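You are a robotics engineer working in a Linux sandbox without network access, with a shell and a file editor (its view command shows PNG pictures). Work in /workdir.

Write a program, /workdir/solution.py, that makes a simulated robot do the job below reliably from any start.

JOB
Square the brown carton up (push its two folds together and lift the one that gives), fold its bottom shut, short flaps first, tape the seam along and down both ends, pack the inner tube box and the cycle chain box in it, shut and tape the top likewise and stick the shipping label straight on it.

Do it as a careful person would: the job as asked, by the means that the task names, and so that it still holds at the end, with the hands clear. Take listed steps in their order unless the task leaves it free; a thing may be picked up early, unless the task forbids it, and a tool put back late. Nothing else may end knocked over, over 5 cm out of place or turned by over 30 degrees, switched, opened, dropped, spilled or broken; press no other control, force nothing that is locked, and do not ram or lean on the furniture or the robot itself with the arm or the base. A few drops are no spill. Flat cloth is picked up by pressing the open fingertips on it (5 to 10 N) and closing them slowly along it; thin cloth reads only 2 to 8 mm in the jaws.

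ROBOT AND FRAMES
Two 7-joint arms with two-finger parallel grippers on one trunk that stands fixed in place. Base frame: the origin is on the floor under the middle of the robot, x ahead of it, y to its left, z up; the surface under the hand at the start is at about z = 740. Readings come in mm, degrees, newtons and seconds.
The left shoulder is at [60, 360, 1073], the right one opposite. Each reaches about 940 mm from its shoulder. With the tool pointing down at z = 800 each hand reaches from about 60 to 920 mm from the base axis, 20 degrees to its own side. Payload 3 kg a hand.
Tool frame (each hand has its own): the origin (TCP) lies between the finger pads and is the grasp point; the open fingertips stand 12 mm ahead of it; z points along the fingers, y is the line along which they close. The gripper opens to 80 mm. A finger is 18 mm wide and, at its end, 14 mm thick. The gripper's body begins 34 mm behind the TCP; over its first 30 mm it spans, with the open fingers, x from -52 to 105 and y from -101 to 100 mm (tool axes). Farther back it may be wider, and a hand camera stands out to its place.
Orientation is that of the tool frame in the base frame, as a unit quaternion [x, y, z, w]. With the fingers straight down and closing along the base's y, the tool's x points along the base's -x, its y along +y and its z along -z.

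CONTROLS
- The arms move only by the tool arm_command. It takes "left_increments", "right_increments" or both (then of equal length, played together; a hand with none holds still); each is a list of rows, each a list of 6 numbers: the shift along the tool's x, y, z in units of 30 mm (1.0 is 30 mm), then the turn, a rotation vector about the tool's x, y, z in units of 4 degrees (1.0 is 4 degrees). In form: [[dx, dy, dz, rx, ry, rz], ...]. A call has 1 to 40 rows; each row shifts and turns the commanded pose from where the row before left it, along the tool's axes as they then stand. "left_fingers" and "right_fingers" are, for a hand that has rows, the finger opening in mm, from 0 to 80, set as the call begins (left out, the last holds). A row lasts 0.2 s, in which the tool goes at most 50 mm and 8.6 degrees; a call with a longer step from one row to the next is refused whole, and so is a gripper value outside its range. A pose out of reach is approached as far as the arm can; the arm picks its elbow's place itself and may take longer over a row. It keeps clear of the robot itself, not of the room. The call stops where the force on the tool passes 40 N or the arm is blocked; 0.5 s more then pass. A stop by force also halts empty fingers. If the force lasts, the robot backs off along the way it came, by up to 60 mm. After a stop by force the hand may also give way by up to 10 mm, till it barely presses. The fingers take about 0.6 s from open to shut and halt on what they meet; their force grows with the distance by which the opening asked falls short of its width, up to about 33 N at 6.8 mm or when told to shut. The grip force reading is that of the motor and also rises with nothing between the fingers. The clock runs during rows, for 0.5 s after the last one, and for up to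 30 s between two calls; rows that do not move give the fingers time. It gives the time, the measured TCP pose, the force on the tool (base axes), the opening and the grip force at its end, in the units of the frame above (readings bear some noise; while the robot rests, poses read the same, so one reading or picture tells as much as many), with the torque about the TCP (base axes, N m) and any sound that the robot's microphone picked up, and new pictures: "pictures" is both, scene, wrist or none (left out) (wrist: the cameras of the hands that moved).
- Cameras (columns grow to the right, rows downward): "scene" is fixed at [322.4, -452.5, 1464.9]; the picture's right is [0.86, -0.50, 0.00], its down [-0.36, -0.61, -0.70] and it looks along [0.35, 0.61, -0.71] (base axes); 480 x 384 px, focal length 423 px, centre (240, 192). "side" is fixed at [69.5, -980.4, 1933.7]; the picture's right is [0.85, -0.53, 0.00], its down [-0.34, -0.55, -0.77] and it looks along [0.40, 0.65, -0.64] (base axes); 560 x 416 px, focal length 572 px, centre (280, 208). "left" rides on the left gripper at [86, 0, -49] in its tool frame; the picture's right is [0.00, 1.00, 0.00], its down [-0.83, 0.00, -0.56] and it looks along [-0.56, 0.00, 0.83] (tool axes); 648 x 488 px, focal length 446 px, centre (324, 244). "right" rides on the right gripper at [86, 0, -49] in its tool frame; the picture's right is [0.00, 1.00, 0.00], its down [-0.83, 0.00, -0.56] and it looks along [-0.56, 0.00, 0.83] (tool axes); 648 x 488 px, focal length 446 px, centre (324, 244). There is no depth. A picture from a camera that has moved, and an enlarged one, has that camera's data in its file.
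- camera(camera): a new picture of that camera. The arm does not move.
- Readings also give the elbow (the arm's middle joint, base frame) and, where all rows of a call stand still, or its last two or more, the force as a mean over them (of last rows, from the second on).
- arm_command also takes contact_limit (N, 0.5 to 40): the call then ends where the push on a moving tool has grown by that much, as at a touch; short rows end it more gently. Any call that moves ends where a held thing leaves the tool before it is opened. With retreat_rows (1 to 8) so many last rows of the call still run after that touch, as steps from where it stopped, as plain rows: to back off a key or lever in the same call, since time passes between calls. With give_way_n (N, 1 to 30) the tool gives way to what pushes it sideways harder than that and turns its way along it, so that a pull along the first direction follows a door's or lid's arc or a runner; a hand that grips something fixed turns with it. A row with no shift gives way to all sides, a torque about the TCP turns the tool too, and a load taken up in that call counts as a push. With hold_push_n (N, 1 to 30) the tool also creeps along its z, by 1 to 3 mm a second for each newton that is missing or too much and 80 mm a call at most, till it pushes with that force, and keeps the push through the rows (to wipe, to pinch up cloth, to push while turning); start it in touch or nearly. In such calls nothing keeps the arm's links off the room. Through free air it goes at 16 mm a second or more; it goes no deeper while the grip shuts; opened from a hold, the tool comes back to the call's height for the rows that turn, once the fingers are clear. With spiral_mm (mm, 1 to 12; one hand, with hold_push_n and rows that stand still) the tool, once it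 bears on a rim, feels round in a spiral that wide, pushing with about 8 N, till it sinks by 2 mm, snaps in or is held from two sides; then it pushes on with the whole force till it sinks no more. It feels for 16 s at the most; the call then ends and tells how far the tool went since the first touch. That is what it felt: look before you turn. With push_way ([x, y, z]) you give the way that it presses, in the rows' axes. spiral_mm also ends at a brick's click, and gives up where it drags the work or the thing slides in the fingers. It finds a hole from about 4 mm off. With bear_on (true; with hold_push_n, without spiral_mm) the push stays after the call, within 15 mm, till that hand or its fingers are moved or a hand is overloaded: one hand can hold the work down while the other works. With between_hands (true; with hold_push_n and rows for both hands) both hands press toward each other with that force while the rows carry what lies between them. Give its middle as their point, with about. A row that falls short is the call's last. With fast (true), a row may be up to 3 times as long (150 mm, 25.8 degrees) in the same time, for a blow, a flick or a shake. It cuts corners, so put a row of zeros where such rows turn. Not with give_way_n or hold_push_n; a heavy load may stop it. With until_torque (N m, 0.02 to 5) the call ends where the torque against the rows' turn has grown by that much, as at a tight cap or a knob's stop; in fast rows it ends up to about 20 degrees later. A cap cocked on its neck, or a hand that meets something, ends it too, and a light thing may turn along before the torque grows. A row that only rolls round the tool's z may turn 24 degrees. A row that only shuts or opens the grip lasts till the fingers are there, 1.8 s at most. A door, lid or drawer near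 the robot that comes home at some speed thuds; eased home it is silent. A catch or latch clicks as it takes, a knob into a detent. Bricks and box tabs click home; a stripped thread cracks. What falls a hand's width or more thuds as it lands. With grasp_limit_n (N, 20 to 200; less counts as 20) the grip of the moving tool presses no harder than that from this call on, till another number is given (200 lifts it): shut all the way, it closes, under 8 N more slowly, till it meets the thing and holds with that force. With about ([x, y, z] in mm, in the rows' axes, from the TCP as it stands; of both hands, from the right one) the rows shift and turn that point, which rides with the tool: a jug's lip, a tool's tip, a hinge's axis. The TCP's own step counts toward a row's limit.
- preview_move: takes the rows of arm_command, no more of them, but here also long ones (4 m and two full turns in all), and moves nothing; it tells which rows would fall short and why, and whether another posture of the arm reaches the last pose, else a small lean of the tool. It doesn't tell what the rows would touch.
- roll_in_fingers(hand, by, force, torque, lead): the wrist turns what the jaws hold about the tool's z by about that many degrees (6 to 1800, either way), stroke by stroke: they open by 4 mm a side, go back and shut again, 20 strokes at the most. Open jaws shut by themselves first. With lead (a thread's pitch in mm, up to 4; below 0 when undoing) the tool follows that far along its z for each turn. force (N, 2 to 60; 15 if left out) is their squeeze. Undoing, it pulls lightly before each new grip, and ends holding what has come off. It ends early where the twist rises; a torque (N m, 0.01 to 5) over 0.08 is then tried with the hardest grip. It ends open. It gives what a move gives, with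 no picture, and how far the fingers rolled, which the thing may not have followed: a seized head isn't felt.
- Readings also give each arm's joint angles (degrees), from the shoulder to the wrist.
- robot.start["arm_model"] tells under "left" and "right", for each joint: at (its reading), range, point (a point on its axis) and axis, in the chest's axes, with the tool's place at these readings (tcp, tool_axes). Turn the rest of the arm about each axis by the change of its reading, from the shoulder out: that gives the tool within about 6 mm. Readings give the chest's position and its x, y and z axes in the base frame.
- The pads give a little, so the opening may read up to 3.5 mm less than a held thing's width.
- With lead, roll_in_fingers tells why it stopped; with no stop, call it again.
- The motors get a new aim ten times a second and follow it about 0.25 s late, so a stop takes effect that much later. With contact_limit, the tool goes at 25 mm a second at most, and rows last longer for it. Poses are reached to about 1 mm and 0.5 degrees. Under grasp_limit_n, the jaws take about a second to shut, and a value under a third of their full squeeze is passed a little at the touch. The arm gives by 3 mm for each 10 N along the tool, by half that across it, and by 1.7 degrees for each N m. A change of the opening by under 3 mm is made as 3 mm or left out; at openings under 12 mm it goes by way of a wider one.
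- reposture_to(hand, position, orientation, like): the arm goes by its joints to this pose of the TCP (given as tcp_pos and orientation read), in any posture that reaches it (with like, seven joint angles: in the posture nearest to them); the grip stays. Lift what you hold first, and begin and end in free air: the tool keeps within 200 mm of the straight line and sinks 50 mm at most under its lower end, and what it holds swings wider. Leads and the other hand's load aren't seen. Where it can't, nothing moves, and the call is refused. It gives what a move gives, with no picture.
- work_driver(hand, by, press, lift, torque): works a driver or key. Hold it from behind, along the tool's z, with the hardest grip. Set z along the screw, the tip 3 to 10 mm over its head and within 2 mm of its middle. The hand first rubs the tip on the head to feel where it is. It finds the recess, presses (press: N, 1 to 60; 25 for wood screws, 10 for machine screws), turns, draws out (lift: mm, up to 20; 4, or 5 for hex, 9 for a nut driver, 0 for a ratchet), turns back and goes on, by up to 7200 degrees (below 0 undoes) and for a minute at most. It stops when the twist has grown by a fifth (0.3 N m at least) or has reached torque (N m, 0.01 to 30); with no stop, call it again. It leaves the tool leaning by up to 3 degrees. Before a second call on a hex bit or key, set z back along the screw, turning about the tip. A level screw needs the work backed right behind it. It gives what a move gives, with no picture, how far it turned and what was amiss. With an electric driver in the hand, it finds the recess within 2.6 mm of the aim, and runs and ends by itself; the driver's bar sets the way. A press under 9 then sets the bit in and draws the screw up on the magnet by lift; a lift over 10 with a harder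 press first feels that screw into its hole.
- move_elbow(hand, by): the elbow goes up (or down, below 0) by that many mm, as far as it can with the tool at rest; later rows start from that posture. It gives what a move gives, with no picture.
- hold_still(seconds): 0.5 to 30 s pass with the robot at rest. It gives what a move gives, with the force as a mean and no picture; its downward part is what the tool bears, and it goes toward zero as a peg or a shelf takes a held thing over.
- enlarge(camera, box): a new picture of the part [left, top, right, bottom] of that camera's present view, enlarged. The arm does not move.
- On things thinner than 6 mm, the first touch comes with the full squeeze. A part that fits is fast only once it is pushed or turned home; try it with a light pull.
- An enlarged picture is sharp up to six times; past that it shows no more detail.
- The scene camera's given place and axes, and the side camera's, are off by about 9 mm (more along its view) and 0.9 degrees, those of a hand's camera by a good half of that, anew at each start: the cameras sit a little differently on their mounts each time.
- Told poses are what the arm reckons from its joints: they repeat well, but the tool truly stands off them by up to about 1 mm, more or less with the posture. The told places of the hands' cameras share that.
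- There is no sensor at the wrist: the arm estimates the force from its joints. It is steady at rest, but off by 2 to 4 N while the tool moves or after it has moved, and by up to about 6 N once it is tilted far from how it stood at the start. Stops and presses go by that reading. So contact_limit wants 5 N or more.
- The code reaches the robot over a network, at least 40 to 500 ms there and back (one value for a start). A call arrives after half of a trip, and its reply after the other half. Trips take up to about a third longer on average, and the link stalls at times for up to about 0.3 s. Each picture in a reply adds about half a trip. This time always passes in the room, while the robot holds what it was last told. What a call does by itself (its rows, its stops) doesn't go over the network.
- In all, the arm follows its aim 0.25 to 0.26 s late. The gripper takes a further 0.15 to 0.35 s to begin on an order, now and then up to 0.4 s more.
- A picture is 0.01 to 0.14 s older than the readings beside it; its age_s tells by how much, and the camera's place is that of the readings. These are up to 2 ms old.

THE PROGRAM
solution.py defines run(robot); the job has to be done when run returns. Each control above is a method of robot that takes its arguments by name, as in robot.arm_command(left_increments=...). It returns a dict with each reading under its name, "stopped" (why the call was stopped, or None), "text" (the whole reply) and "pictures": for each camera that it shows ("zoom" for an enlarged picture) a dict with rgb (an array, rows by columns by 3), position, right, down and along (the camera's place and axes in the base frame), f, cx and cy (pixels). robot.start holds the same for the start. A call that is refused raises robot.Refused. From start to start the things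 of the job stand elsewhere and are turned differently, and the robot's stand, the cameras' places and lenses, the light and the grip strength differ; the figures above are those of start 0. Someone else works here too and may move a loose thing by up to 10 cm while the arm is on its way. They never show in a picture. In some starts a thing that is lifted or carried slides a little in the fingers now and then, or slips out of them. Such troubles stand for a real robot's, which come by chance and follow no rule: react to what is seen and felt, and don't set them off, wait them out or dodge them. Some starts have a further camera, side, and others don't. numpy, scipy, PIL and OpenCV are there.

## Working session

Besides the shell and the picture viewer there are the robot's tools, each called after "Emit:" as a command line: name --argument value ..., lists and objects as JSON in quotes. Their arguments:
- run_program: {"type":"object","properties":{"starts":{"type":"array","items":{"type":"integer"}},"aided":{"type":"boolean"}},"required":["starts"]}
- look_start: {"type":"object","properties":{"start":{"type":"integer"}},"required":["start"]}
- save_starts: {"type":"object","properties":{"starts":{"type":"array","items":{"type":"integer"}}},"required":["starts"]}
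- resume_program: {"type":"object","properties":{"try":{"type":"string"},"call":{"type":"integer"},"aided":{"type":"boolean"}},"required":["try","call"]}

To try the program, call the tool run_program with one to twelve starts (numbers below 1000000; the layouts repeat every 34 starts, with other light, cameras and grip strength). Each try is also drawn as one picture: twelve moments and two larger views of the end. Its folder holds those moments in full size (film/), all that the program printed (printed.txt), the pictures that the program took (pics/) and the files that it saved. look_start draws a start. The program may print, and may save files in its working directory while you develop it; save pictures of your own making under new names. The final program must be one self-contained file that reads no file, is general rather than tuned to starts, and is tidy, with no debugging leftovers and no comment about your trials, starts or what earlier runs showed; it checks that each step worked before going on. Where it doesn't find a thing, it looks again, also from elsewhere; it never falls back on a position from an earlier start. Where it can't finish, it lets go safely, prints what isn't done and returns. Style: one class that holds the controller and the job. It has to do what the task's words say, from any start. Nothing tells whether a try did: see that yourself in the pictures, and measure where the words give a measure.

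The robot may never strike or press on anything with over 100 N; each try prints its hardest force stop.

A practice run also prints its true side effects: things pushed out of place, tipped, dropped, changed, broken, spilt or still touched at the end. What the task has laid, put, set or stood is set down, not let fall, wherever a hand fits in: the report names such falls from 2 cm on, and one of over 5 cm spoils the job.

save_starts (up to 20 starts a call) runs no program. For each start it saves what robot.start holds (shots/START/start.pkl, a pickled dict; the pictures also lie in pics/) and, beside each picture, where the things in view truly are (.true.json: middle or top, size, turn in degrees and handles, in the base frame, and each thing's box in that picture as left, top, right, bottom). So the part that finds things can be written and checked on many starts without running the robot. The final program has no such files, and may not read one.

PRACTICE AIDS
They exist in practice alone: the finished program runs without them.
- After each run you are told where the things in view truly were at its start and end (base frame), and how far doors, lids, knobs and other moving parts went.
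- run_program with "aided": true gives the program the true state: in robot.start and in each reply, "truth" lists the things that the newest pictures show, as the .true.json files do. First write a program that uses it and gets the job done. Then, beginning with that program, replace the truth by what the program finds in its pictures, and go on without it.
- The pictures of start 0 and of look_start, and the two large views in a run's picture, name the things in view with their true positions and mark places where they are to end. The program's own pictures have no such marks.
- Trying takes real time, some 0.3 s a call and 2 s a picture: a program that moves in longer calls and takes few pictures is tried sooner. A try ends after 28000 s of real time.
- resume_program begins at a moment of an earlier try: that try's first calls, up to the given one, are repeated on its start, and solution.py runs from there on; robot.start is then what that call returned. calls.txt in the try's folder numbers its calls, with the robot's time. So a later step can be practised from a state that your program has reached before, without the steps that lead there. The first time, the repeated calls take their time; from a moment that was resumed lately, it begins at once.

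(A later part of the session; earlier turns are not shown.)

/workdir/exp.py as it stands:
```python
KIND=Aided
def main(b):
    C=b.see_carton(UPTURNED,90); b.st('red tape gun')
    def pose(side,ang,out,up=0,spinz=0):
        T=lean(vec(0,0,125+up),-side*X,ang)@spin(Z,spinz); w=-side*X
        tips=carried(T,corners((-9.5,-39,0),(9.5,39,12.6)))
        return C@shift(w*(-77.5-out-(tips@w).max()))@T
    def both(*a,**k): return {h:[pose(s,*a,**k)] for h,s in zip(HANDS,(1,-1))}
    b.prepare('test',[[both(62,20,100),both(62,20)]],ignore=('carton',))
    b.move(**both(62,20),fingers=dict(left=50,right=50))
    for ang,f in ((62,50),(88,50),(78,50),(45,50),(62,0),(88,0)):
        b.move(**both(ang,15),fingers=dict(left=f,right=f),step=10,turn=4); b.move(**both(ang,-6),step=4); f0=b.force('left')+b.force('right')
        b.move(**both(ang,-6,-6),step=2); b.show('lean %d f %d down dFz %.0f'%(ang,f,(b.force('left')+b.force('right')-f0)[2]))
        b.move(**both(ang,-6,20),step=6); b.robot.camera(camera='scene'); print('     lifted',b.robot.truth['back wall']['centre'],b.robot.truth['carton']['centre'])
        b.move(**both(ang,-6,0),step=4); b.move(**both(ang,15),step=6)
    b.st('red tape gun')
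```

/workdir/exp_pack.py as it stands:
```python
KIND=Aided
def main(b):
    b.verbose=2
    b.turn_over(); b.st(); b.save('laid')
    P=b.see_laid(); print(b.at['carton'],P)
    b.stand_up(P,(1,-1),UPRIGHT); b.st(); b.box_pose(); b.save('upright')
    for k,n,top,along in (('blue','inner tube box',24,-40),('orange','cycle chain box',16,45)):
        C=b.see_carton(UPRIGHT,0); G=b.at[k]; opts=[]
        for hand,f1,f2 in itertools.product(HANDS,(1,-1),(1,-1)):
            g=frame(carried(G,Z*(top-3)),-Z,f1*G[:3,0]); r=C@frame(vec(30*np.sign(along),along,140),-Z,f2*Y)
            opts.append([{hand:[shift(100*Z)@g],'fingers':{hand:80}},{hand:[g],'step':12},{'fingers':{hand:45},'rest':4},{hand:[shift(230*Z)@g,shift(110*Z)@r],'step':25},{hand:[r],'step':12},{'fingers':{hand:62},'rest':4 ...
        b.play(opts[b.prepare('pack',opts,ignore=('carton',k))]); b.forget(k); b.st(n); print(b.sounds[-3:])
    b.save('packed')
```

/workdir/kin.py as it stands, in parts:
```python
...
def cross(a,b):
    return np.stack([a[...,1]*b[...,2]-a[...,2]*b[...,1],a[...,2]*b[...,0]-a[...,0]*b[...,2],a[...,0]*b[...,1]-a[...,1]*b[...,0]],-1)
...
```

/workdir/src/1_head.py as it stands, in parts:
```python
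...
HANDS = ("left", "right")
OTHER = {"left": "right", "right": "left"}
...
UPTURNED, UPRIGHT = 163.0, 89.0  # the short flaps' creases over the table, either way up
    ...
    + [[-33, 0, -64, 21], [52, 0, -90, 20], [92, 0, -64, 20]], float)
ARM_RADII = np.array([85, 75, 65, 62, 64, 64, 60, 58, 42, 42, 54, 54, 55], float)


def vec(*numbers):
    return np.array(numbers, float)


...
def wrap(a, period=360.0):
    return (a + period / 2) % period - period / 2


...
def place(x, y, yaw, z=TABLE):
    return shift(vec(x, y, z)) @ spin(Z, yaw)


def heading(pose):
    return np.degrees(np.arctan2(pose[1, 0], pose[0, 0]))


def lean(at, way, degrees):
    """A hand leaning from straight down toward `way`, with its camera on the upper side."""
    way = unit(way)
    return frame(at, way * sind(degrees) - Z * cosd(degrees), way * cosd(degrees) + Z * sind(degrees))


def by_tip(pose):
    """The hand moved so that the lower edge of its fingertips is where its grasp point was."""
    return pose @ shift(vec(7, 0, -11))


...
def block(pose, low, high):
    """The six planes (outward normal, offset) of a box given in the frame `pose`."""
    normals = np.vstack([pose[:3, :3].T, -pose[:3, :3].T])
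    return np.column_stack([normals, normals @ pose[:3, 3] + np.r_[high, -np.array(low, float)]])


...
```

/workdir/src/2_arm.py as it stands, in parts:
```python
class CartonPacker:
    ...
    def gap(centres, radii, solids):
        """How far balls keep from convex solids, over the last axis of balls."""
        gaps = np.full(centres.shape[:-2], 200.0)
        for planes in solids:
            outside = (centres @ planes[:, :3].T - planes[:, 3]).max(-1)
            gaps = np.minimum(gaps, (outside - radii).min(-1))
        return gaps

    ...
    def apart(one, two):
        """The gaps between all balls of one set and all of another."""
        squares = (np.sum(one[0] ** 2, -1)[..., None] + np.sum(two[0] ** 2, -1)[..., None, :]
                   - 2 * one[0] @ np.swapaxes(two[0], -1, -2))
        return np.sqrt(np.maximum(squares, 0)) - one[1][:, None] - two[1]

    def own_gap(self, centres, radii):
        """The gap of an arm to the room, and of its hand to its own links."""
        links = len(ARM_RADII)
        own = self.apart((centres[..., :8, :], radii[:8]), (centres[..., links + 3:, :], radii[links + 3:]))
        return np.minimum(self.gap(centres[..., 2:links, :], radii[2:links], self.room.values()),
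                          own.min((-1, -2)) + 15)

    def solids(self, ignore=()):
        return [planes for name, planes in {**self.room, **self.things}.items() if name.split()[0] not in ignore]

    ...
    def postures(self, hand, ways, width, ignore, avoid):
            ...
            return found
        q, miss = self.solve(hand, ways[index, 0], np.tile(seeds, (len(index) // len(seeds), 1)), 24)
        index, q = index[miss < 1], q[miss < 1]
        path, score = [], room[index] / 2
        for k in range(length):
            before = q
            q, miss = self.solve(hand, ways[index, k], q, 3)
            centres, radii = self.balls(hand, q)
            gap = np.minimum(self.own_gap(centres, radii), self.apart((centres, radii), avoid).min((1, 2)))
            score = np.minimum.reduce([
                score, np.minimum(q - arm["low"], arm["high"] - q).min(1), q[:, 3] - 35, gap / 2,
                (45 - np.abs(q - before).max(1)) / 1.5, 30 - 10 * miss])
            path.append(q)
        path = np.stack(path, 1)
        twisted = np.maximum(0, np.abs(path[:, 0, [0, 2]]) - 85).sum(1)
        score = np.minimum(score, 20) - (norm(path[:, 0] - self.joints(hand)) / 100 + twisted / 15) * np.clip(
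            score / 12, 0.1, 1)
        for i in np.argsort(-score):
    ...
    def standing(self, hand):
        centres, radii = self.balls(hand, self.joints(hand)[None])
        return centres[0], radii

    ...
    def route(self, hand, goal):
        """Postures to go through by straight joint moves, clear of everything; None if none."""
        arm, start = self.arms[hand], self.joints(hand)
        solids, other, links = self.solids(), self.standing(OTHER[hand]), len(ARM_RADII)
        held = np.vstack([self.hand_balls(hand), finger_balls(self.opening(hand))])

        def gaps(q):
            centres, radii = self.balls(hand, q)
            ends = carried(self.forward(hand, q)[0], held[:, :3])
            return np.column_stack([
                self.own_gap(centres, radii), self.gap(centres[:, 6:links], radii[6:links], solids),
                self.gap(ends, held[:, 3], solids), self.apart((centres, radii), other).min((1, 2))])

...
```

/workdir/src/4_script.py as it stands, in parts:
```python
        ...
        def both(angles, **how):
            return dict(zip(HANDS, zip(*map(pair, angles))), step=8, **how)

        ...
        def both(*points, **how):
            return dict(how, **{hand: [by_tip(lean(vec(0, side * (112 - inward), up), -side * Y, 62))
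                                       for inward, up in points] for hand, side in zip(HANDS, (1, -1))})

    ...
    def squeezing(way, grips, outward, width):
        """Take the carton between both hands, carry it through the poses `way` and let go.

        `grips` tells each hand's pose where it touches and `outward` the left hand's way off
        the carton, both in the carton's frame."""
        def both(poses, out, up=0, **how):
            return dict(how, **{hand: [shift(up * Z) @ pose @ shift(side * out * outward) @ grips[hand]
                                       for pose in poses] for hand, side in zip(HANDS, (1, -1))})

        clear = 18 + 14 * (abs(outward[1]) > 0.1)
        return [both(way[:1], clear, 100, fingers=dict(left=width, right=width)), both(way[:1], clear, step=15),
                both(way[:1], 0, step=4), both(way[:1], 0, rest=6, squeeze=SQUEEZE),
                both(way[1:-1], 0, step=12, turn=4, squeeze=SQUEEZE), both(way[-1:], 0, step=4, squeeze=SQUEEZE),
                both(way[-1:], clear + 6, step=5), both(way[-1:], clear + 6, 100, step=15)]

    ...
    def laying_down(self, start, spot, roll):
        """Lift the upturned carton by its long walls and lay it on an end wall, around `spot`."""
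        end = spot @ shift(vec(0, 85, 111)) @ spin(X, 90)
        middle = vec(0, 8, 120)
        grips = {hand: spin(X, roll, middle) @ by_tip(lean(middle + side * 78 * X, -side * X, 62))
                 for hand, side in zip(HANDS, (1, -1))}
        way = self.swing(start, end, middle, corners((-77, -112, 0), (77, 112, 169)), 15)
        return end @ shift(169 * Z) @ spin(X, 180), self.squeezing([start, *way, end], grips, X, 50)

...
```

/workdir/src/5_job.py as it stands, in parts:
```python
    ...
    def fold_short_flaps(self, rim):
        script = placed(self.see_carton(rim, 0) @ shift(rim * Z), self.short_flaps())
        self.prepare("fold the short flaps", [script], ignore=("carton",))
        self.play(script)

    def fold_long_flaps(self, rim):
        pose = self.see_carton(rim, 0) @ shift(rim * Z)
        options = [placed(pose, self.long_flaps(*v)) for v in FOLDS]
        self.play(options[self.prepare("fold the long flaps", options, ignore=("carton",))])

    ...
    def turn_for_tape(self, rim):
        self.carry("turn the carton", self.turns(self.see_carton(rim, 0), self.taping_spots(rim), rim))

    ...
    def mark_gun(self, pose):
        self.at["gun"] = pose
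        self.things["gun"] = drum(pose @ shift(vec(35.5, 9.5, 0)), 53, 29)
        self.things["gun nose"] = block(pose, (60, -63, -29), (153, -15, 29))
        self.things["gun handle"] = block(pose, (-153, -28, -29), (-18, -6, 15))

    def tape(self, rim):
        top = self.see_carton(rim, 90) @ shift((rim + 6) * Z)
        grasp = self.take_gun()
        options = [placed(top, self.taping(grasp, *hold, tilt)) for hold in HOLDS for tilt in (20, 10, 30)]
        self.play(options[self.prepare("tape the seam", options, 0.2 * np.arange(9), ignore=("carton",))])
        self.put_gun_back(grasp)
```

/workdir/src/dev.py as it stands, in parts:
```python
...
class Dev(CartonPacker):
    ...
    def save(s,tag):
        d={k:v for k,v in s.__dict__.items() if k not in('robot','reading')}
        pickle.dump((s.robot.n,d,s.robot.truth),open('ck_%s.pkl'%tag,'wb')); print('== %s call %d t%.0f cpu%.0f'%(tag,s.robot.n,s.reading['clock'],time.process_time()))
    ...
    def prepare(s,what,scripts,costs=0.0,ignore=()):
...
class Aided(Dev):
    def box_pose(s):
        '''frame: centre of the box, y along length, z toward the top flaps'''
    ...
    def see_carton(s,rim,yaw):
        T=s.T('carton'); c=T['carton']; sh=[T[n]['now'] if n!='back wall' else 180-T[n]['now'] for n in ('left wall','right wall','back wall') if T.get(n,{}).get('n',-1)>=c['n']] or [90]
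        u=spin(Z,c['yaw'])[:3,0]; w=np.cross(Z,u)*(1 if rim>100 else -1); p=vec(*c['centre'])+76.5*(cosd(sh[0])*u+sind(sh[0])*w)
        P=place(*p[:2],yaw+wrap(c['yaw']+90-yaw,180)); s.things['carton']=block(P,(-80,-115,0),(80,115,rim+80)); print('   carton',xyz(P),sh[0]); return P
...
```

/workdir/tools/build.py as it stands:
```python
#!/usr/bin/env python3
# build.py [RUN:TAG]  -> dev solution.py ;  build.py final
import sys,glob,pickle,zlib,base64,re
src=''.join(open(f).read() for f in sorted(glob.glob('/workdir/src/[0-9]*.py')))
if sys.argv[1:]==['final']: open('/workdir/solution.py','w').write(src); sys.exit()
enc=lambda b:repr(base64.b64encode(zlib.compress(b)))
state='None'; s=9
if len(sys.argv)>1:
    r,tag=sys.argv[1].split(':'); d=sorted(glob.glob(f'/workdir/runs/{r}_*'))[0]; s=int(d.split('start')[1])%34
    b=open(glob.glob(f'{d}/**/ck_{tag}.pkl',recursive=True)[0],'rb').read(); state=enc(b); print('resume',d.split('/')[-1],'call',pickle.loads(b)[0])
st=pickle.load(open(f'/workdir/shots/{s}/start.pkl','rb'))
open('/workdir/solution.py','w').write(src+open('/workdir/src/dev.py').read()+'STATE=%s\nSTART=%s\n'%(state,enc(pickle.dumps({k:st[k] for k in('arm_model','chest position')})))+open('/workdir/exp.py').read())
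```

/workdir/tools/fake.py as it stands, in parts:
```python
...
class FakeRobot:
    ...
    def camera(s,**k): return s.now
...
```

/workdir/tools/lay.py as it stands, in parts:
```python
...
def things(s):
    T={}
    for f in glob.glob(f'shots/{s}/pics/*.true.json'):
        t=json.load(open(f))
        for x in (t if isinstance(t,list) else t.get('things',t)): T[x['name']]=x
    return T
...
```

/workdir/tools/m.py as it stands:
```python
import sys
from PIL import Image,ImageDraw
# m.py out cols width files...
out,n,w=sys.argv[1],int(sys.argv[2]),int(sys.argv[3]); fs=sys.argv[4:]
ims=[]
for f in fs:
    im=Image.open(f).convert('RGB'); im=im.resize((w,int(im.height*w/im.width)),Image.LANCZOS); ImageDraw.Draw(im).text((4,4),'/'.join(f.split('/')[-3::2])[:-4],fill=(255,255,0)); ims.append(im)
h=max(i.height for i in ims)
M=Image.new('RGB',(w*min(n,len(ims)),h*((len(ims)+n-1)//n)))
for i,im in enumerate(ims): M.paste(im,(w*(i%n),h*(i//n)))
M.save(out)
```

View /workdir/v/b.png

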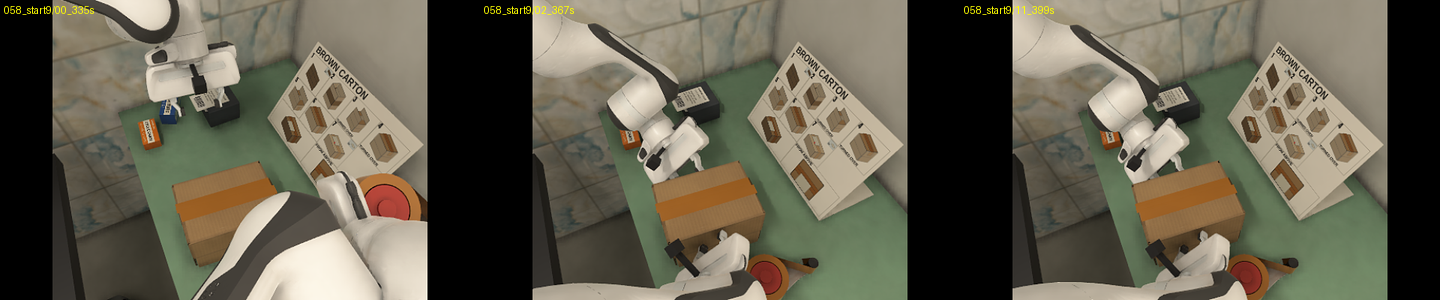

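Emit:
resume_program --try "055_start9" --call 121 --aided true

```text
start 9: the program ran to its end; ended at 422 s after 49 calls; force stops 0; side effects: none; picture: runs/059_start9/film.png
truly, at the start (base frame, mm): brown carton middle [578.0, 195.0, 742.0], turned -90.0 degrees; inner tube box middle [561.0, 505.0, 764.0], turned -116.0 degrees; brown carton inside top [538.0, 195.0, 818.0], turned -90.0 degrees; cycle chain box middle [463.0, 425.0, 756.0], turned -95.0 degrees; shipping label middle [683.0, 435.0, 815.0], turned -90.0 degrees; brown carton back bottom flap middle [494.0, 45.0, 751.0], turned to 0.0 degrees (shut 90.0, open 0.0); brown carton back wall middle [578.0, 45.0, 751.0], turned to 178.0 degrees (shut 90.0, open 0.0); brown carton front bottom flap middle [494.0, 195.0, 742.0], turned to 0.0 degrees (shut 90.0, open 0.0); brown carton left bottom flap middle [498.0, 230.0, 748.0], turned to 0.0 degrees (shut 90.0, open 0.0); brown carton left wall middle [578.0, 230.0, 748.0], turned to 2.0 degrees (shut 90.0, open 0.0); brown carton back top flap middle [662.0, 45.0, 751.0], turned to 0.0 degrees (shut 90.0, open 0.0); brown carton front top flap middle [662.0, 195.0, 742.0], turned to 0.0 degrees (shut 90.0, open 0.0); red tape gun middle [602.0, -183.0, 769.0], turned 5.0 degrees; brown carton left top flap middle [658.0, 230.0, 748.0], turned to 0.0 degrees (shut 90.0, open 0.0)
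truly, at the end (base frame, mm): brown carton middle [575.0, 100.0, 861.0], turned 173.0 degrees; inner tube box middle [561.0, 505.0, 764.0], turned -116.0 degrees; brown carton inside top [566.0, 23.0, 901.0], turned 173.0 degrees; cycle chain box middle [463.0, 425.0, 756.0], turned -95.0 degrees; shipping label middle [683.0, 435.0, 815.0], turned -90.0 degrees; brown carton back wall middle [563.0, -54.0, 861.0], turned to 87.7 degrees (shut 90.0, open 0.0); brown carton back bottom flap middle [568.0, -16.0, 907.0], turned to 90.1 degrees (shut 90.0, open 0.0); brown carton front bottom flap middle [570.0, 62.0, 907.0], turned to 90.0 degrees (shut 90.0, open 0.0); brown carton back top flap middle [563.0, -54.0, 778.0], turned to -0.4 degrees (shut 90.0, open 0.0); brown carton front top flap middle [575.0, 99.0, 778.0], turned to 1.5 degrees (shut 90.0, open 0.0); brown carton left bottom flap middle [642.0, 13.0, 903.0], turned to 89.8 degrees (shut 90.0, open 0.0); brown carton right bottom flap middle [496.0, 33.0, 903.0], turned to 89.8 degrees (shut 90.0, open 0.0); red tape gun middle [603.0, -183.0, 769.0], turned 5.0 degrees; brown carton left wall middle [680.0, 10.0, 861.0], turned to 92.3 degrees (shut 90.0, open 0.0); brown carton right wall middle [458.0, 36.0, 861.0], turned to 92.3 degrees (shut 90.0, open 0.0); brown carton left top flap middle [680.0, 10.0, 782.0], turned to 0.0 degrees (shut 90.0, open 0.0)
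truly, parts that move: brown carton back bottom flap turns from 90 (shut) to 0 (open) degrees: 0 at the start, 0 to 90.2 on the way, 90.1 at the end; brown carton back wall turns from 90 (shut) to 0 (open) degrees: 178 at the start, 87.7 to 178 on the way, 87.7 at the end; brown carton front bottom flap turns from 90 (shut) to 0 (open) degrees: 0 at the start, 0 to 90.1 on the way, 90 at the end; brown carton left bottom flap turns from 90 (shut) to 0 (open) degrees: 0 at the start, 0 to 89.9 on the way, 89.8 at the end; brown carton left wall turns from 90 (shut) to 0 (open) degrees: 2 at the start, 2 to 92.3 on the way, 92.3 at the end; brown carton back top flap turns from 90 (shut) to 0 (open) degrees: 0 at the start, -0.4 to 0.8 on the way, -0.4 at the end; brown carton front top flap turns from 90 (shut) to 0 (open) degrees: 0 at the start, 0 to 1.6 on the way, 1.5 at the end; brown carton left top flap turns from 90 (shut) to 0 (open) degrees: 0 at the start, 0 to 0 on the way, 0 at the end
   carton (570,23,740|83) 92.3
    C [576.0, 99.0, 861.0] 173.0 90 Kbf=90 Ktf=1 Kw=88 fbf=90 ftf=2 lbf=90 ltf=0 lw=92 rbf=90 rw=92 ('red t', [603.0, -183.0, 769.0], 5.0, 0)
  test: option 0/1 score 19.8 cpu 0.1 #126
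lean 62 f 50 down dFz 1 #130 L [583 116 858] F[ 1 10  5] o50 R [561 -70 859] F[  0 -10  -2] o50 
     lifted [564.0, -53.0, 861.0] [577.0, 100.0, 861.0]
lean 88 f 50 down dFz 21 #137 L [583 114 862] F[ 0 16 16] o50 R [561 -67 863] F[ -2 -13  10] o50 
     lifted [566.0, -53.0, 883.0] [578.0, 101.0, 883.0]
lean 78 f 50 down dFz 14 #144 L [583 115 861] F[ 0 11 14] o50 R [561 -68 861] F[ -2 -13   6] o50 
     lifted [565.0, -53.0, 884.0] [577.0, 100.0, 884.0]
lean 45 f 50 down dFz 0 #151 L [583 115 858] F[ 1 12  2] o50 R [561 -70 859] F[  0 -12  -2] o50 
     lifted [564.0, -54.0, 861.0] [576.0, 100.0, 861.0]
lean 62 f 0 down dFz -1 #158 L [582 116 858] F[ 0 12  2] o0 R [561 -69 858] F[ -1 -12  -3] o0 
     lifted [564.0, -53.0, 861.0] [576.0, 100.0, 861.0]
lean 88 f 0 down dFz 18 #165 L [582 114 862] F[-1 17 16] o0 R [561 -67 863] F[ -4 -14  10] o0 
     lifted [565.0, -53.0, 883.0] [576.0, 100.0, 882.0]
    C [575.0, 100.0, 861.0] 173.0 90 Kbf=90 Ktf=-0 Kw=88 fbf=90 ftf=2 lbf=90 ltf=0 lw=92 rbf=90 rw=92 ('red t', [603.0, -183.0, 769.0], 5.0, 0)
```

```bash
cd /workdir
python3 - <<'E'
p='src/4_script.py'; s=open(p).read()
s=s.replace("by_tip(lean(middle + side * 78 * X, -side * X, 62))","lean(middle + side * 91.5 * X, -side * X, 80)")
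open(p,'w').write(s)
E
cp exp_pack.py exp.py; sed -i 's/b.verbose=2/b.verbose=1/; s/    P=b.see_laid(); print(b.at\[.carton.\],P)/    P=b.see_laid(); assert abs(P[2,2])<.1/' exp.py
python3 - <<'E'
p='/workdir/src/dev.py'; s=open(p).read()
s=s.replace("""w=np.cross(Z,u)*(1 if rim>100 else -1)""","""w=np.cross(Z,u)*(1 if rim>100 else -1)""")
s=s.replace("""        T=s.T('carton'); c=T['carton']; sh=""","""        if rim==UPRIGHT:
            B=s.box_pose(); P=place(*B[:2,3],yaw+wrap(heading(B)-yaw,180)); s.things['carton']=block(P,(-80,-115,0),(80,115,rim+80)); return P
        T=s.T('carton'); c=T['carton']; sh=""")
open(p,'w').write(s)
E
python3 tools/build.py 055:taped
```

```text
resume 055_start9 call 121
```

Emit:
resume_program --try "055_start9" --call 121 --aided true

```text
start 9: the program ran to its end; ended at 480 s after 56 calls; force stops 0; side effects: none; picture: runs/060_start9/film.png
truly, at the start (base frame, mm): brown carton middle [578.0, 195.0, 742.0], turned -90.0 degrees; inner tube box middle [561.0, 505.0, 764.0], turned -116.0 degrees; brown carton inside top [538.0, 195.0, 818.0], turned -90.0 degrees; cycle chain box middle [463.0, 425.0, 756.0], turned -95.0 degrees; shipping label middle [683.0, 435.0, 815.0], turned -90.0 degrees; brown carton back bottom flap middle [494.0, 45.0, 751.0], turned to 0.0 degrees (shut 90.0, open 0.0); brown carton back wall middle [578.0, 45.0, 751.0], turned to 178.0 degrees (shut 90.0, open 0.0); brown carton front bottom flap middle [494.0, 195.0, 742.0], turned to 0.0 degrees (shut 90.0, open 0.0); brown carton left bottom flap middle [498.0, 230.0, 748.0], turned to 0.0 degrees (shut 90.0, open 0.0); brown carton left wall middle [578.0, 230.0, 748.0], turned to 2.0 degrees (shut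 90.0, open 0.0); brown carton back top flap middle [662.0, 45.0, 751.0], turned to 0.0 degrees (shut 90.0, open 0.0); brown carton front top flap middle [662.0, 195.0, 742.0], turned to 0.0 degrees (shut 90.0, open 0.0); red tape gun middle [602.0, -183.0, 769.0], turned 5.0 degrees; brown carton left top flap middle [658.0, 230.0, 748.0], turned to 0.0 degrees (shut 90.0, open 0.0)
truly, at the end (base frame, mm): brown carton middle [410.0, 72.0, 787.0], turned 84.0 degrees; inner tube box middle [456.0, 33.0, 771.0], turned 93.0 degrees; brown carton inside top [486.0, 64.0, 748.0], turned 84.0 degrees; cycle chain box middle [511.0, 105.0, 763.0], turned -90.0 degrees; shipping label middle [683.0, 435.0, 815.0], turned -90.0 degrees; brown carton back top flap middle [563.0, 50.0, 871.0], turned to -1.5 degrees (shut 90.0, open 0.0); brown carton right top flap middle [497.0, 172.0, 867.0], turned to 0.0 degrees (shut 90.0, open 0.0); brown carton front top flap middle [409.0, 72.0, 871.0], turned to -0.9 degrees (shut 90.0, open 0.0); brown carton left top flap middle [474.0, -51.0, 867.0], turned to -0.0 degrees (shut 90.0, open 0.0); brown carton right wall middle [497.0, 172.0, 787.0], turned to 92.3 degrees (shut 90.0, open 0.0); brown carton back wall middle [562.0, 50.0, 787.0], turned to 87.7 degrees (shut 90.0, open 0.0); brown carton right bottom flap middle [492.0, 134.0, 745.0], turned to 89.7 degrees (shut 90.0, open 0.0); brown carton back bottom flap middle [524.0, 54.0, 742.0], turned to 90.0 degrees (shut 90.0, open 0.0); brown carton left wall middle [474.0, -51.0, 787.0], turned to 92.3 degrees (shut 90.0, open 0.0); brown carton front bottom flap middle [448.0, 68.0, 742.0], turned to 90.0 degrees (shut 90.0, open 0.0); brown carton left bottom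 flap middle [480.0, -13.0, 745.0], turned to 89.7 degrees (shut 90.0, open 0.0)
truly, parts that move: brown carton back bottom flap turns from 90 (shut) to 0 (open) degrees: 0 at the start, 0 to 90.2 on the way, 90 at the end; brown carton back wall turns from 90 (shut) to 0 (open) degrees: 178 at the start, 87.7 to 178 on the way, 87.7 at the end; brown carton front bottom flap turns from 90 (shut) to 0 (open) degrees: 0 at the start, 0 to 90.1 on the way, 90 at the end; brown carton left bottom flap turns from 90 (shut) to 0 (open) degrees: 0 at the start, 0 to 89.9 on the way, 89.7 at the end; brown carton left wall turns from 90 (shut) to 0 (open) degrees: 2 at the start, 2 to 92.3 on the way, 92.3 at the end; brown carton back top flap turns from 90 (shut) to 0 (open) degrees: 0 at the start, -3.1 to 0.8 on the way, -1.5 at the end; brown carton front top flap turns from 90 (shut) to 0 (open) degrees: 0 at the start, -0.9 to 1.5 on the way, -0.9 at the end; brown carton left top flap turns from 90 (shut) to 0 (open) degrees: 0 at the start, 0 to 0 on the way, -0 at the end
   carton (570,23,740|83) 92.3
  lay the carton down: option 74/90 score 10.4 cpu 0.9 #126
    C [536.0, 177.0, 854.0] 91.0 88 Kbf=90 Ktf=1 Kw=88 fbf=90 ftf=1 lbf=90 lw=92 rbf=90 rtf=0 rw=92
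== laid call 135 t377 cpu2
   box [537.8  99.9 853.5] y [   0.1   -2.5 -100. ] z [-100.    -1.9   -0.1] n 12 rms 2.3
  stand the carton up: option 59/96 score 18.0 cpu 1.7 #142
   stop: stopped in row 7 (left hand): the force on the tool changed by as much as was asked; the commanded pose now lies on the row's line, as far along as th
    C [412.0, 64.0, 787.0] 90.0 90 Kbf=90 Ktf=-0 Kw=88 fbf=90 ftf=1 lbf=90 ltf=0 lw=92 rbf=90 rtf=0 rw=92
   box [488.5  60.7 787.3] y [  -1.8 -100.     0. ] z [  0.   0. 100.] n 12 rms 2.0
== upright call 153 t425 cpu13
   box [488.5  60.7 787.3] y [  -1.8 -100.     0. ] z [  0.   0. 100.] n 12 rms 2.0
  pack: option 0/8 score 1.3 cpu 0.1 #157
    C [402.0, 66.0, 787.0] 87.0 90 Kbf=90 Ktf=-0 Kw=88 fbf=90 ftf=-1 lbf=90 ltf=-0 lw=92 rbf=90 rtf=0 rw=92 ('inner', [455.0, 29.0, 771.0], 87.0, 3)
[]
   box [478.8  59.  787.6] y [ -6.6 -99.8  -0. ] z [ -0.2   0.  100. ] n 12 rms 2.0
  pack: option 1/8 score 19.1 cpu 0.2 #169
    C [410.0, 72.0, 787.0] 84.0 90 Kbf=90 Ktf=-2 Kw=88 fbf=90 ftf=-1 lbf=90 ltf=-0 lw=92 rbf=90 rtf=0 rw=92 ('cycle', [511.0, 105.0, 763.0], -90.0, 0)
[]
== packed call 177 t480 cpu14
```

```bash
cd /workdir
cat > exp.py <<'E'
KIND=Aided
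def main(b):
    b.fold_short_flaps(UPRIGHT); b.st(); b.save('short2')
    b.fold_long_flaps(UPRIGHT); b.st(); b.save('long2')
    b.verbose=2
    b.turn_for_tape(UPRIGHT); b.st(); b.save('turned2')
    b.tape(UPRIGHT); b.st(); print(b.sounds); b.save('taped2')
    b.verbose=1
    L=b.at['label']; p=L[:3,3]
    for at,way,ang in ((p+vec(-170,0,40),X,75),(p+vec(-90,-130,50),Y,60)):
        sc=[[{h:[lean(at,way,ang)]}] for h in HANDS]
        try: h=HANDS[b.prepare('look',sc)]; b.robot.camera(camera=h)
        except RuntimeError: pass
E
python3 tools/build.py 060:packed
```

```text
resume 060_start9 call 177
```

Emit:
resume_program --try "060_start9" --call 177 --aided true

```text
start 9: the program ran to its end; ended at 616 s after 55 calls; force stops 0; side effects: spares carton back top is still touched; spares carton front top is still touched; picture: runs/061_start9/film.png
truly, at the start (base frame, mm): brown carton middle [578.0, 195.0, 742.0], turned -90.0 degrees; inner tube box middle [561.0, 505.0, 764.0], turned -116.0 degrees; brown carton inside top [538.0, 195.0, 818.0], turned -90.0 degrees; cycle chain box middle [463.0, 425.0, 756.0], turned -95.0 degrees; shipping label middle [683.0, 435.0, 815.0], turned -90.0 degrees; brown carton back bottom flap middle [494.0, 45.0, 751.0], turned to 0.0 degrees (shut 90.0, open 0.0); brown carton back wall middle [578.0, 45.0, 751.0], turned to 178.0 degrees (shut 90.0, open 0.0); brown carton front bottom flap middle [494.0, 195.0, 742.0], turned to 0.0 degrees (shut 90.0, open 0.0); brown carton left bottom flap middle [498.0, 230.0, 748.0], turned to 0.0 degrees (shut 90.0, open 0.0); brown carton left wall middle [578.0, 230.0, 748.0], turned to 2.0 degrees (shut 90.0, open 0.0); brown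 carton back top flap middle [662.0, 45.0, 751.0], turned to 0.0 degrees (shut 90.0, open 0.0); brown carton front top flap middle [662.0, 195.0, 742.0], turned to 0.0 degrees (shut 90.0, open 0.0); red tape gun middle [602.0, -183.0, 769.0], turned 5.0 degrees; brown carton left top flap middle [658.0, 230.0, 748.0], turned to 0.0 degrees (shut 90.0, open 0.0)
truly, at the end (base frame, mm): brown carton middle [566.0, 22.0, 787.0], turned 179.0 degrees; brown carton inside top [567.0, 99.0, 748.0], turned 179.0 degrees; cycle chain box middle [521.0, 152.0, 774.0], turned -4.0 degrees; shipping label middle [683.0, 435.0, 815.0], turned -90.0 degrees; brown carton left wall middle [682.0, 97.0, 787.0], turned to 92.4 degrees (shut 90.0, open 0.0); brown carton right wall middle [459.0, 101.0, 787.0], turned to 92.4 degrees (shut 90.0, open 0.0); brown carton right top flap middle [497.0, 98.0, 830.0], turned to 88.8 degrees (shut 90.0, open 0.0); brown carton left bottom flap middle [644.0, 99.0, 745.0], turned to 89.7 degrees (shut 90.0, open 0.0); brown carton front top flap middle [567.0, 54.0, 854.0], turned to 56.2 degrees (shut 90.0, open 0.0); brown carton right bottom flap middle [497.0, 98.0, 745.0], turned to 89.7 degrees (shut 90.0, open 0.0); brown carton back top flap middle [574.0, 144.0, 855.0], turned to 54.6 degrees (shut 90.0, open 0.0); brown carton front bottom flap middle [567.0, 60.0, 742.0], turned to 90.0 degrees (shut 90.0, open 0.0); red tape gun middle [603.0, -217.0, 769.0], turned 18.0 degrees; carton leaflet middle [947.0, 120.0, 873.0], turned -90.0 degrees; label feeder middle [709.0, 435.0, 777.0], turned -90.0 degrees
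truly, parts that move: brown carton back bottom flap turns from 90 (shut) to 0 (open) degrees: 0 at the start, 0 to 90.2 on the way, 90 at the end; brown carton back wall turns from 90 (shut) to 0 (open) degrees: 178 at the start, 87.6 to 178 on the way, 87.6 at the end; brown carton front bottom flap turns from 90 (shut) to 0 (open) degrees: 0 at the start, 0 to 90.1 on the way, 90 at the end; brown carton left bottom flap turns from 90 (shut) to 0 (open) degrees: 0 at the start, 0 to 89.9 on the way, 89.7 at the end; brown carton left wall turns from 90 (shut) to 0 (open) degrees: 2 at the start, 2 to 92.4 on the way, 92.4 at the end; brown carton back top flap turns from 90 (shut) to 0 (open) degrees: 0 at the start, -2.5 to 90.3 on the way, 54.6 at the end; brown carton front top flap turns from 90 (shut) to 0 (open) degrees: 0 at the start, -0.8 to 90.3 on the way, 56.2 at the end; brown carton left top flap turns from 90 (shut) to 0 (open) degrees: 0 at the start, 0 to 115.2 on the way, 88.8 at the end
   box [490.5  66.  787.3] y [-14.2 -99.    0. ] z [  0.   0. 100.] n 12 rms 2.0
  fold the short flaps: option 0/1 score 19.3 cpu 0.1 #183
    C [415.0, 79.0, 787.0] 83.0 90 Kbf=90 Ktf=-2 Kw=88 fbf=90 ftf=-1 lbf=90 ltf=69 lw=92 rbf=90 rtf=66 rw=92
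== short2 call 189 t506 cpu1
   box [490.5  66.2 787.3] y [-14. -99.   0.] z [  0.   0. 100.] n 12 rms 1.8
  fold the long flaps: option 2/4 score 12.8 cpu 0.5 #194
    C [414.0, 80.0, 787.0] 82.0 90 Kbf=90 Ktf=53 Kw=88 fbf=90 ftf=52 lbf=90 ltf=89 lw=92 rbf=90 rtf=89 rw=92
== long2 call 217 t582 cpu1
   box [490.   66.5 787.3] y [-14.8 -98.9   0. ] z [  0.   0. 100.] n 12 rms 2.1
  turn the carton: option 21/30 score 18.8 cpu 0.4 #224
l[0 0 1]r[0 0 1] #225 L [596 183 924] F[0 0 1] o36 R [385 -50 924] F[ 2 -2 -3] o36 
l[0 0 0]r[0 0 1] #226 L [596 183 825] F[1 0 1] o36 R [384 -50 824] F[ 2 -2 -1] o36 
l[-2 -1  0]r[2 1 0] #227 L [576 160 825] F[5 4 1] o36 R [404 -27 825] F[-3 -4 -1] o37 
l[-1 -1  0]r[1 1 0] #228 L [575 161 825] F[10  7  1] o36 R [405 -27 824] F[-8 -8  1] o36 
l[4 3 4]r[-4 -2  2] #229 L [468 175 833] F[-6  7 -4] o37 R [672  24 836] F[ 9 -5 -4] o36 
l[ 3  5 -2]r[-5 -2 -1] #230 L [469 173 827] F[-11   6   9] o37 R [672  23 826] F[10 -9  0] o36 
  File "solution.py", line 891, in carry
    self.play(scripts[chosen])
    ~~~~~~~~~^^^^^^^^^^^^^^^^^
  File "solution.py", line 981, in play
    s.move(**st)
    ~~~~~~^^^^^^
  File "solution.py", line 263, in move
    raise RuntimeError("a move fell short: %s" % (stopped or "out of reach"))
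RuntimeError: a move fell short: stopped in row 3 (left hand): the held thing left the tool; the commanded pose is now the measured one

 #231 L [465 178 824] F[1 0 1] o36 R [675  22 825] F[ 0 -2  0] o36 
of: [230.0, -190.0]
right joints allow a turn about the tool's z of: [230.0, -140.0]
chest position: [0.0, 0.0, 1072.9]
chest axes: [[1.0, 0.0, -0.0001], [0.0, 1.0, 0.0001], [0.0001, -0.0001, 1.0]]
stopped in row 3 (left hand): the held thing left the tool; the commanded pose is now the measured one
```

```bash
cd /workdir && python3 tools/m.py v/b.png 4 400 runs/061_start9/film/*
```

```text
(no output)
```

View /workdir/v/b.png

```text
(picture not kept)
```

```bash
cd /workdir && sed -n '176,232p' runs/061_start9/calls.txt | awk '{printf "%s:%s:%s ", $1,$2,substr($4,1,3)}'; ls runs/061_start9/pics | grep png | tr '\n' ' '
```

```text
176:475.9:arm 177:476.2:cam 178:476.7:cam 179:477.1:cam 180:479.7:rep 181:481.3:rep 182:483.5:rep 183:485.7:rep 184:487.2:arm 185:489.0:arm 186:497.8:arm 187:503.3:arm 188:506.3:arm 189:506.6:cam 190:507.1:cam 191:507.5:cam 192:510.5:rep 193:512.0:rep 194:513.6:rep 195:515.4:arm 196:517.8:arm 197:520.0:arm 198:523.0:arm 199:526.4:arm 200:528.8:arm 201:533.9:arm 202:535.5:arm 203:537.9:arm 204:539.8:arm 205:541.4:arm 206:544.8:arm 207:546.6:arm 208:548.8:arm 209:557.2:arm 210:559.6:arm 211:562.0:arm 212:563.8:arm 213:566.6:arm 214:570.2:arm 215:578.2:arm 216:581.6:arm 217:582.0:cam 218:582.4:cam 219:582.8:cam 220:588.8:rep 221:591.2:rep 222:593.5:rep 223:596.6:rep 224:597.9:rep 225:599.3:arm 226:601.6:arm 227:604.2:arm 228:606.4:arm 229:612.6:arm 230:614.0:arm 231:615.2:arm 232:615.4:cam 219_side.png 220_side.png 221_scene.png 232_side.png 233_side.png 234_scene.png 262_side.png 263_side.png 264_scene.png 278_side.png 
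```

```bash
cd /workdir && python3 - <<'E'
p='src/2_arm.py'; s=open(p).read()
s=s.replace("""            gap = np.minimum(self.own_gap(centres, radii), self.apart((centres, radii), avoid).min((1, 2)))
""","""            gap = np.minimum.reduce([self.own_gap(centres, radii), self.apart((centres, radii), avoid).min((1, 2)),
                                     self.gap(centres[:, WRIST], radii[WRIST], self.solids())])
""")
s=s.replace("self.gap(centres[:, 6:links], radii[6:links], solids)","self.gap(centres[:, WRIST], radii[WRIST], solids)")
s=s.replace("solids, other, links = self.solids(), self.standing(OTHER[hand]), len(ARM_RADII)","solids, other = self.solids(), self.standing(OTHER[hand])")
s=s.replace("self.gap(centres[:, WRIST], radii[WRIST], self.solids())])","self.gap(centres[:, WRIST], radii[WRIST], self.solids(ignore))])")
open(p,'w').write(s)
p='src/1_head.py'; s=open(p).read()
s=s.replace("54, 54, 55], float)\n","54, 54, 55], float)\nWRIST = slice(6, 13)             # the balls of the forearm and the wrist\n")
open(p,'w').write(s)
p='src/4_script.py'; s=open(p).read()
s=s.replace("both(way[-1:], clear + 6, step=5),","both(way[-1:], clear + 6, step=5, fingers=dict.fromkeys(HANDS, width + 8)),\n               ")
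open(p,'w').write(s)
s=open('exp.py').read()
s=s.replace("""    b.fold_short_flaps(UPRIGHT); b.st(); b.save('short2')
    b.fold_long_flaps(UPRIGHT); b.st(); b.save('long2')
""","""    g=b.T('red tape gun')['red tape gun']; print(g); b.mark_gun(place(*g['centre'][:2],g['yaw'],769))
""")
open('exp.py','w').write(s)
E
python3 tools/build.py 061:long2
```

```text
resume 061_start9 call 217
```

Emit:
resume_program --try "061_start9" --call 217 --aided true

```text
start 9: the program ran to its end; ended at 721 s after 58 calls; force stops 0; side effects: none; picture: runs/062_start9/film.png
truly, at the start (base frame, mm): brown carton middle [578.0, 195.0, 742.0], turned -90.0 degrees; inner tube box middle [561.0, 505.0, 764.0], turned -116.0 degrees; brown carton inside top [538.0, 195.0, 818.0], turned -90.0 degrees; cycle chain box middle [463.0, 425.0, 756.0], turned -95.0 degrees; shipping label middle [683.0, 435.0, 815.0], turned -90.0 degrees; brown carton back bottom flap middle [494.0, 45.0, 751.0], turned to 0.0 degrees (shut 90.0, open 0.0); brown carton back wall middle [578.0, 45.0, 751.0], turned to 178.0 degrees (shut 90.0, open 0.0); brown carton front bottom flap middle [494.0, 195.0, 742.0], turned to 0.0 degrees (shut 90.0, open 0.0); brown carton left bottom flap middle [498.0, 230.0, 748.0], turned to 0.0 degrees (shut 90.0, open 0.0); brown carton left wall middle [578.0, 230.0, 748.0], turned to 2.0 degrees (shut 90.0, open 0.0); brown carton back top flap middle [662.0, 45.0, 751.0], turned to 0.0 degrees (shut 90.0, open 0.0); brown carton front top flap middle [662.0, 195.0, 742.0], turned to 0.0 degrees (shut 90.0, open 0.0); red tape gun middle [602.0, -183.0, 769.0], turned 5.0 degrees; brown carton left top flap middle [658.0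, 230.0, 748.0], turned to 0.0 degrees (shut 90.0, open 0.0)
truly, at the end (base frame, mm): brown carton middle [566.0, 22.0, 787.0], turned 179.0 degrees; shipping label middle [683.0, 435.0, 815.0], turned -90.0 degrees; red tape gun middle [604.0, -215.0, 769.0], turned 18.0 degrees; hub cone middle [588.0, -365.0, 747.0], turned -90.0 degrees; axle nut middle [663.0, -365.0, 744.0], turned -90.0 degrees; label feeder middle [709.0, 435.0, 777.0], turned -90.0 degrees; brown carton back wall middle [576.0, 175.0, 787.0], turned to 87.6 degrees (shut 90.0, open 0.0); brown carton back top flap middle [575.0, 137.0, 833.0], turned to 90.2 degrees (shut 90.0, open 0.0); brown carton front top flap middle [567.0, 60.0, 833.0], turned to 90.2 degrees (shut 90.0, open 0.0); brown carton right top flap middle [497.0, 99.0, 829.0], turned to 89.9 degrees (shut 90.0, open 0.0); brown carton right wall middle [459.0, 102.0, 787.0], turned to 92.4 degrees (shut 90.0, open 0.0); brown carton left top flap middle [645.0, 98.0, 829.0], turned to 89.9 degrees (shut 90.0, open 0.0); brown carton left wall middle [683.0, 96.0, 787.0], turned to 92.4 degrees (shut 90.0, open 0.0)
truly, parts that move: brown carton back bottom flap turns from 90 (shut) to 0 (open) degrees: 0 at the start, 0 to 90 on the way, 90 at the end; brown carton back wall turns from 90 (shut) to 0 (open) degrees: 178 at the start, 87.6 to 178 on the way, 87.6 at the end; brown carton front bottom flap turns from 90 (shut) to 0 (open) degrees: 0 at the start, 0 to 90 on the way, 90 at the end; brown carton left bottom flap turns from 90 (shut) to 0 (open) degrees: 0 at the start, 0 to 89.7 on the way, 89.7 at the end; brown carton left wall turns from 90 (shut) to 0 (open) degrees: 2 at the start, 2 to 92.4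 on the way, 92.4 at the end; brown carton back top flap turns from 90 (shut) to 0 (open) degrees: 0 at the start, -1.5 to 90.3 on the way, 90.2 at the end; brown carton front top flap turns from 90 (shut) to 0 (open) degrees: 0 at the start, -0.8 to 90.3 on the way, 90.2 at the end; brown carton left top flap turns from 90 (shut) to 0 (open) degrees: 0 at the start, 0 to 115.2 on the way, 89.9 at the end
1 -1  0]r[1 0 0] #248 L [543 100 912] F[0 0 1] o70 R [ 799   90 1096] F[ 1  1 -6] o22 
l[-1  0 -6] #249 L [544 100 849] F[ 0  2 12] o69 R [ 799   90 1096] F[ 0  1 -6] o22 
r[ 1 -1  0] #250 L [544 100 849] F[ 0  2 11] o69 R [783  91 963] F[ 2  2 -7] o22 
r[-1  1 -1] #251 L [544 100 849] F[-1  2 12] o69 R [756  91 965] F[ 6  2 -8] o22 ['rip']
r[0 1 0] #252 L [544 100 849] F[ 0  1 11] o69 R [755  90 998] F[ 6  1 -7] o22 ['rip', 'rip', 'rip']
r[1 0 0] #253 L [544 100 848] F[ 0  2 11] o69 R [ 737   92 1029] F[ 1  0 -7] o22 ['rip', 'rip', 'rip']
r[ 1  0 -2] #254 L [544  99 848] F[-1 -1 11] o70 R [ 737   93 1018] F[0 2 0] o22 ['rip', 'rip', 'rip']
r[ 2  0 -2] #255 L [544  99 848] F[ 0  0 10] o70 R [ 702   94 1018] F[2 1 1] o22 ['rip', 'rip', 'rip']
l[ 0 -1 -1] #256 L [ 574  331 1037] F[1 0 1] o70 R [ 703   94 1017] F[1 1 1] o22 ['rip', 'rip', 'rip']
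r[ 1  1 -3] #258 L [ 574  331 1037] F[2 1 1] o70 R [367 106 998] F[-2  0 -3] o22 ['rip', 'rip', 'rip']
l[ 0  0 -1] #259 L [567 160 867] F[-1  0  3] o70 R [366 106 997] F[-2  0 -4] o22 ['rip', 'rip', 'rip']
l[  0   0 -10] #260 L [567 160 850] F[-7  0 26] o70 R [366 106 997] F[-2  0 -4] o22 ['rip', 'rip', 'rip']
r[ 3  1 -1] #261 L [567 160 850] F[-7  0 26] o70 R [325 107 973] F[ 3  2 -4] o22 ['rip', 'rip', 'rip']
r[ 4  0 -2] #262 L [567 160 850] F[-7  0 26] o70 R [339 107 973] F[-4  2 -6] o22 ['rip', 'rip', 'rip']
r[ 3  0 -2] #263 L [567 160 850] F[-7 -1 26] o70 R [340 108 938] F[-3  0 -7] o22 ['rip', 'rip', 'rip']
r[ 4  0 -3] #264 L [567 160 850] F[-7  0 26] o70 R [372 107 958] F[-5  2 -4] o22 ['rip', 'rip', 'snap']
l[ 0 -1 -1]r[ 0  1 -2] #265 L [572 271 976] F[4 0 3] o70 R [ 346  106 1093] F[-1  1 -5] o22 ['rip', 'rip', 'snap']
  put the tape gun back: option 0/1 score 18.8 cpu 0.0 #267
r[-1 -2  0] #268 L [572 271 976] F[2 0 3] o70 R [ 573 -243  788] F[ 1  0 -7] o22 ['rip', 'rip', 'snap']
r[-1 -2 -1] #269 L [572 271 976] F[2 0 3] o70 R [ 573 -243  770] F[ 2 -2 -4] o22 ['rip', 'rip', 'snap']
 #270 L [571 271 976] F[2 0 3] o70 R [ 573 -244  769] F[ 2 -3 -1] o50 ['rip', 'rip', 'snap']
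r[ 0 -2  0] #271 L [572 271 976] F[1 1 2] o70 R [ 572 -243  889] F[ 2 -1 -1] o50 ['rip', 'rip', 'snap']
    C [566.0, 22.0, 787.0] 179.0 90 Ktf=90 Kw=88 ftf=90 ltf=90 rtf=90
['rip', 'rip', 'rip', 'rip', 'rip', 'rip', 'rip', 'rip', 'rip', 'rip', 'rip', 'rip', 'rip', 'rip', 'rip', 'snap']
== taped2 call 272 t716 cpu6
  look: option 0/2 score 1.6 cpu 0.0 #274
  FAILED look [-99. -99.]
    left: carton -20@0 | arm 18 q4 61@0/2 own 165@0 miss 0
```

```bash
cd /workdir
ls runs/062_start9/pics/*.png | tail -4; python3 tools/m.py v/b.png 2 760 $(ls runs/062_start9/pics/*.png | tail -2)
```

```text
runs/062_start9/pics/284_side.png
runs/062_start9/pics/285_scene.png
runs/062_start9/pics/322_side.png
runs/062_start9/pics/325_left.png
```

View /workdir/v/b.png

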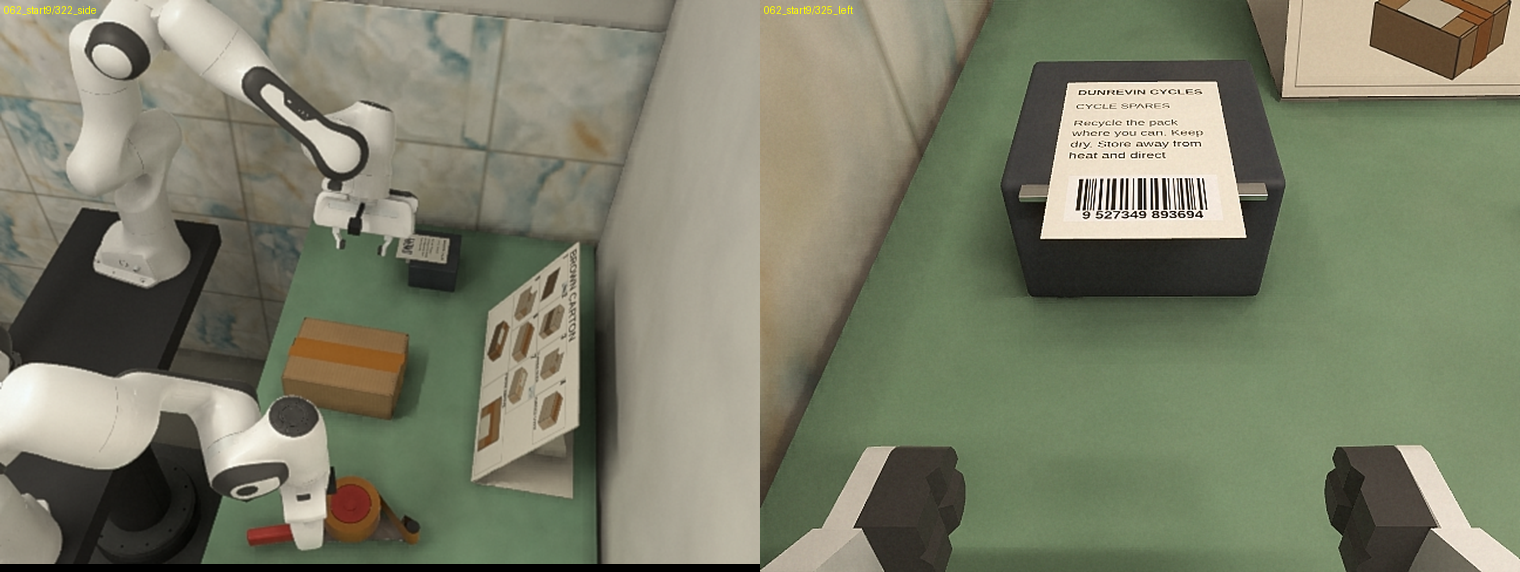

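```bash
cd /workdir && python3 -c "
from PIL import Image
im=Image.open('runs/062_start9/film.png'); print(im.size); im.crop((0,600,1280,1000)).resize((1600,500),Image.LANCZOS).save('v/b.png')"; ls v; grep -l leaflet -r runs/*/solution.py | head -3
```

```text
(1280, 1000)
a.png
b.png
lay.png
m1.png
m2.png
runs/049_start9/solution.py
runs/050_start9/solution.py
runs/051_start9/solution.py
```

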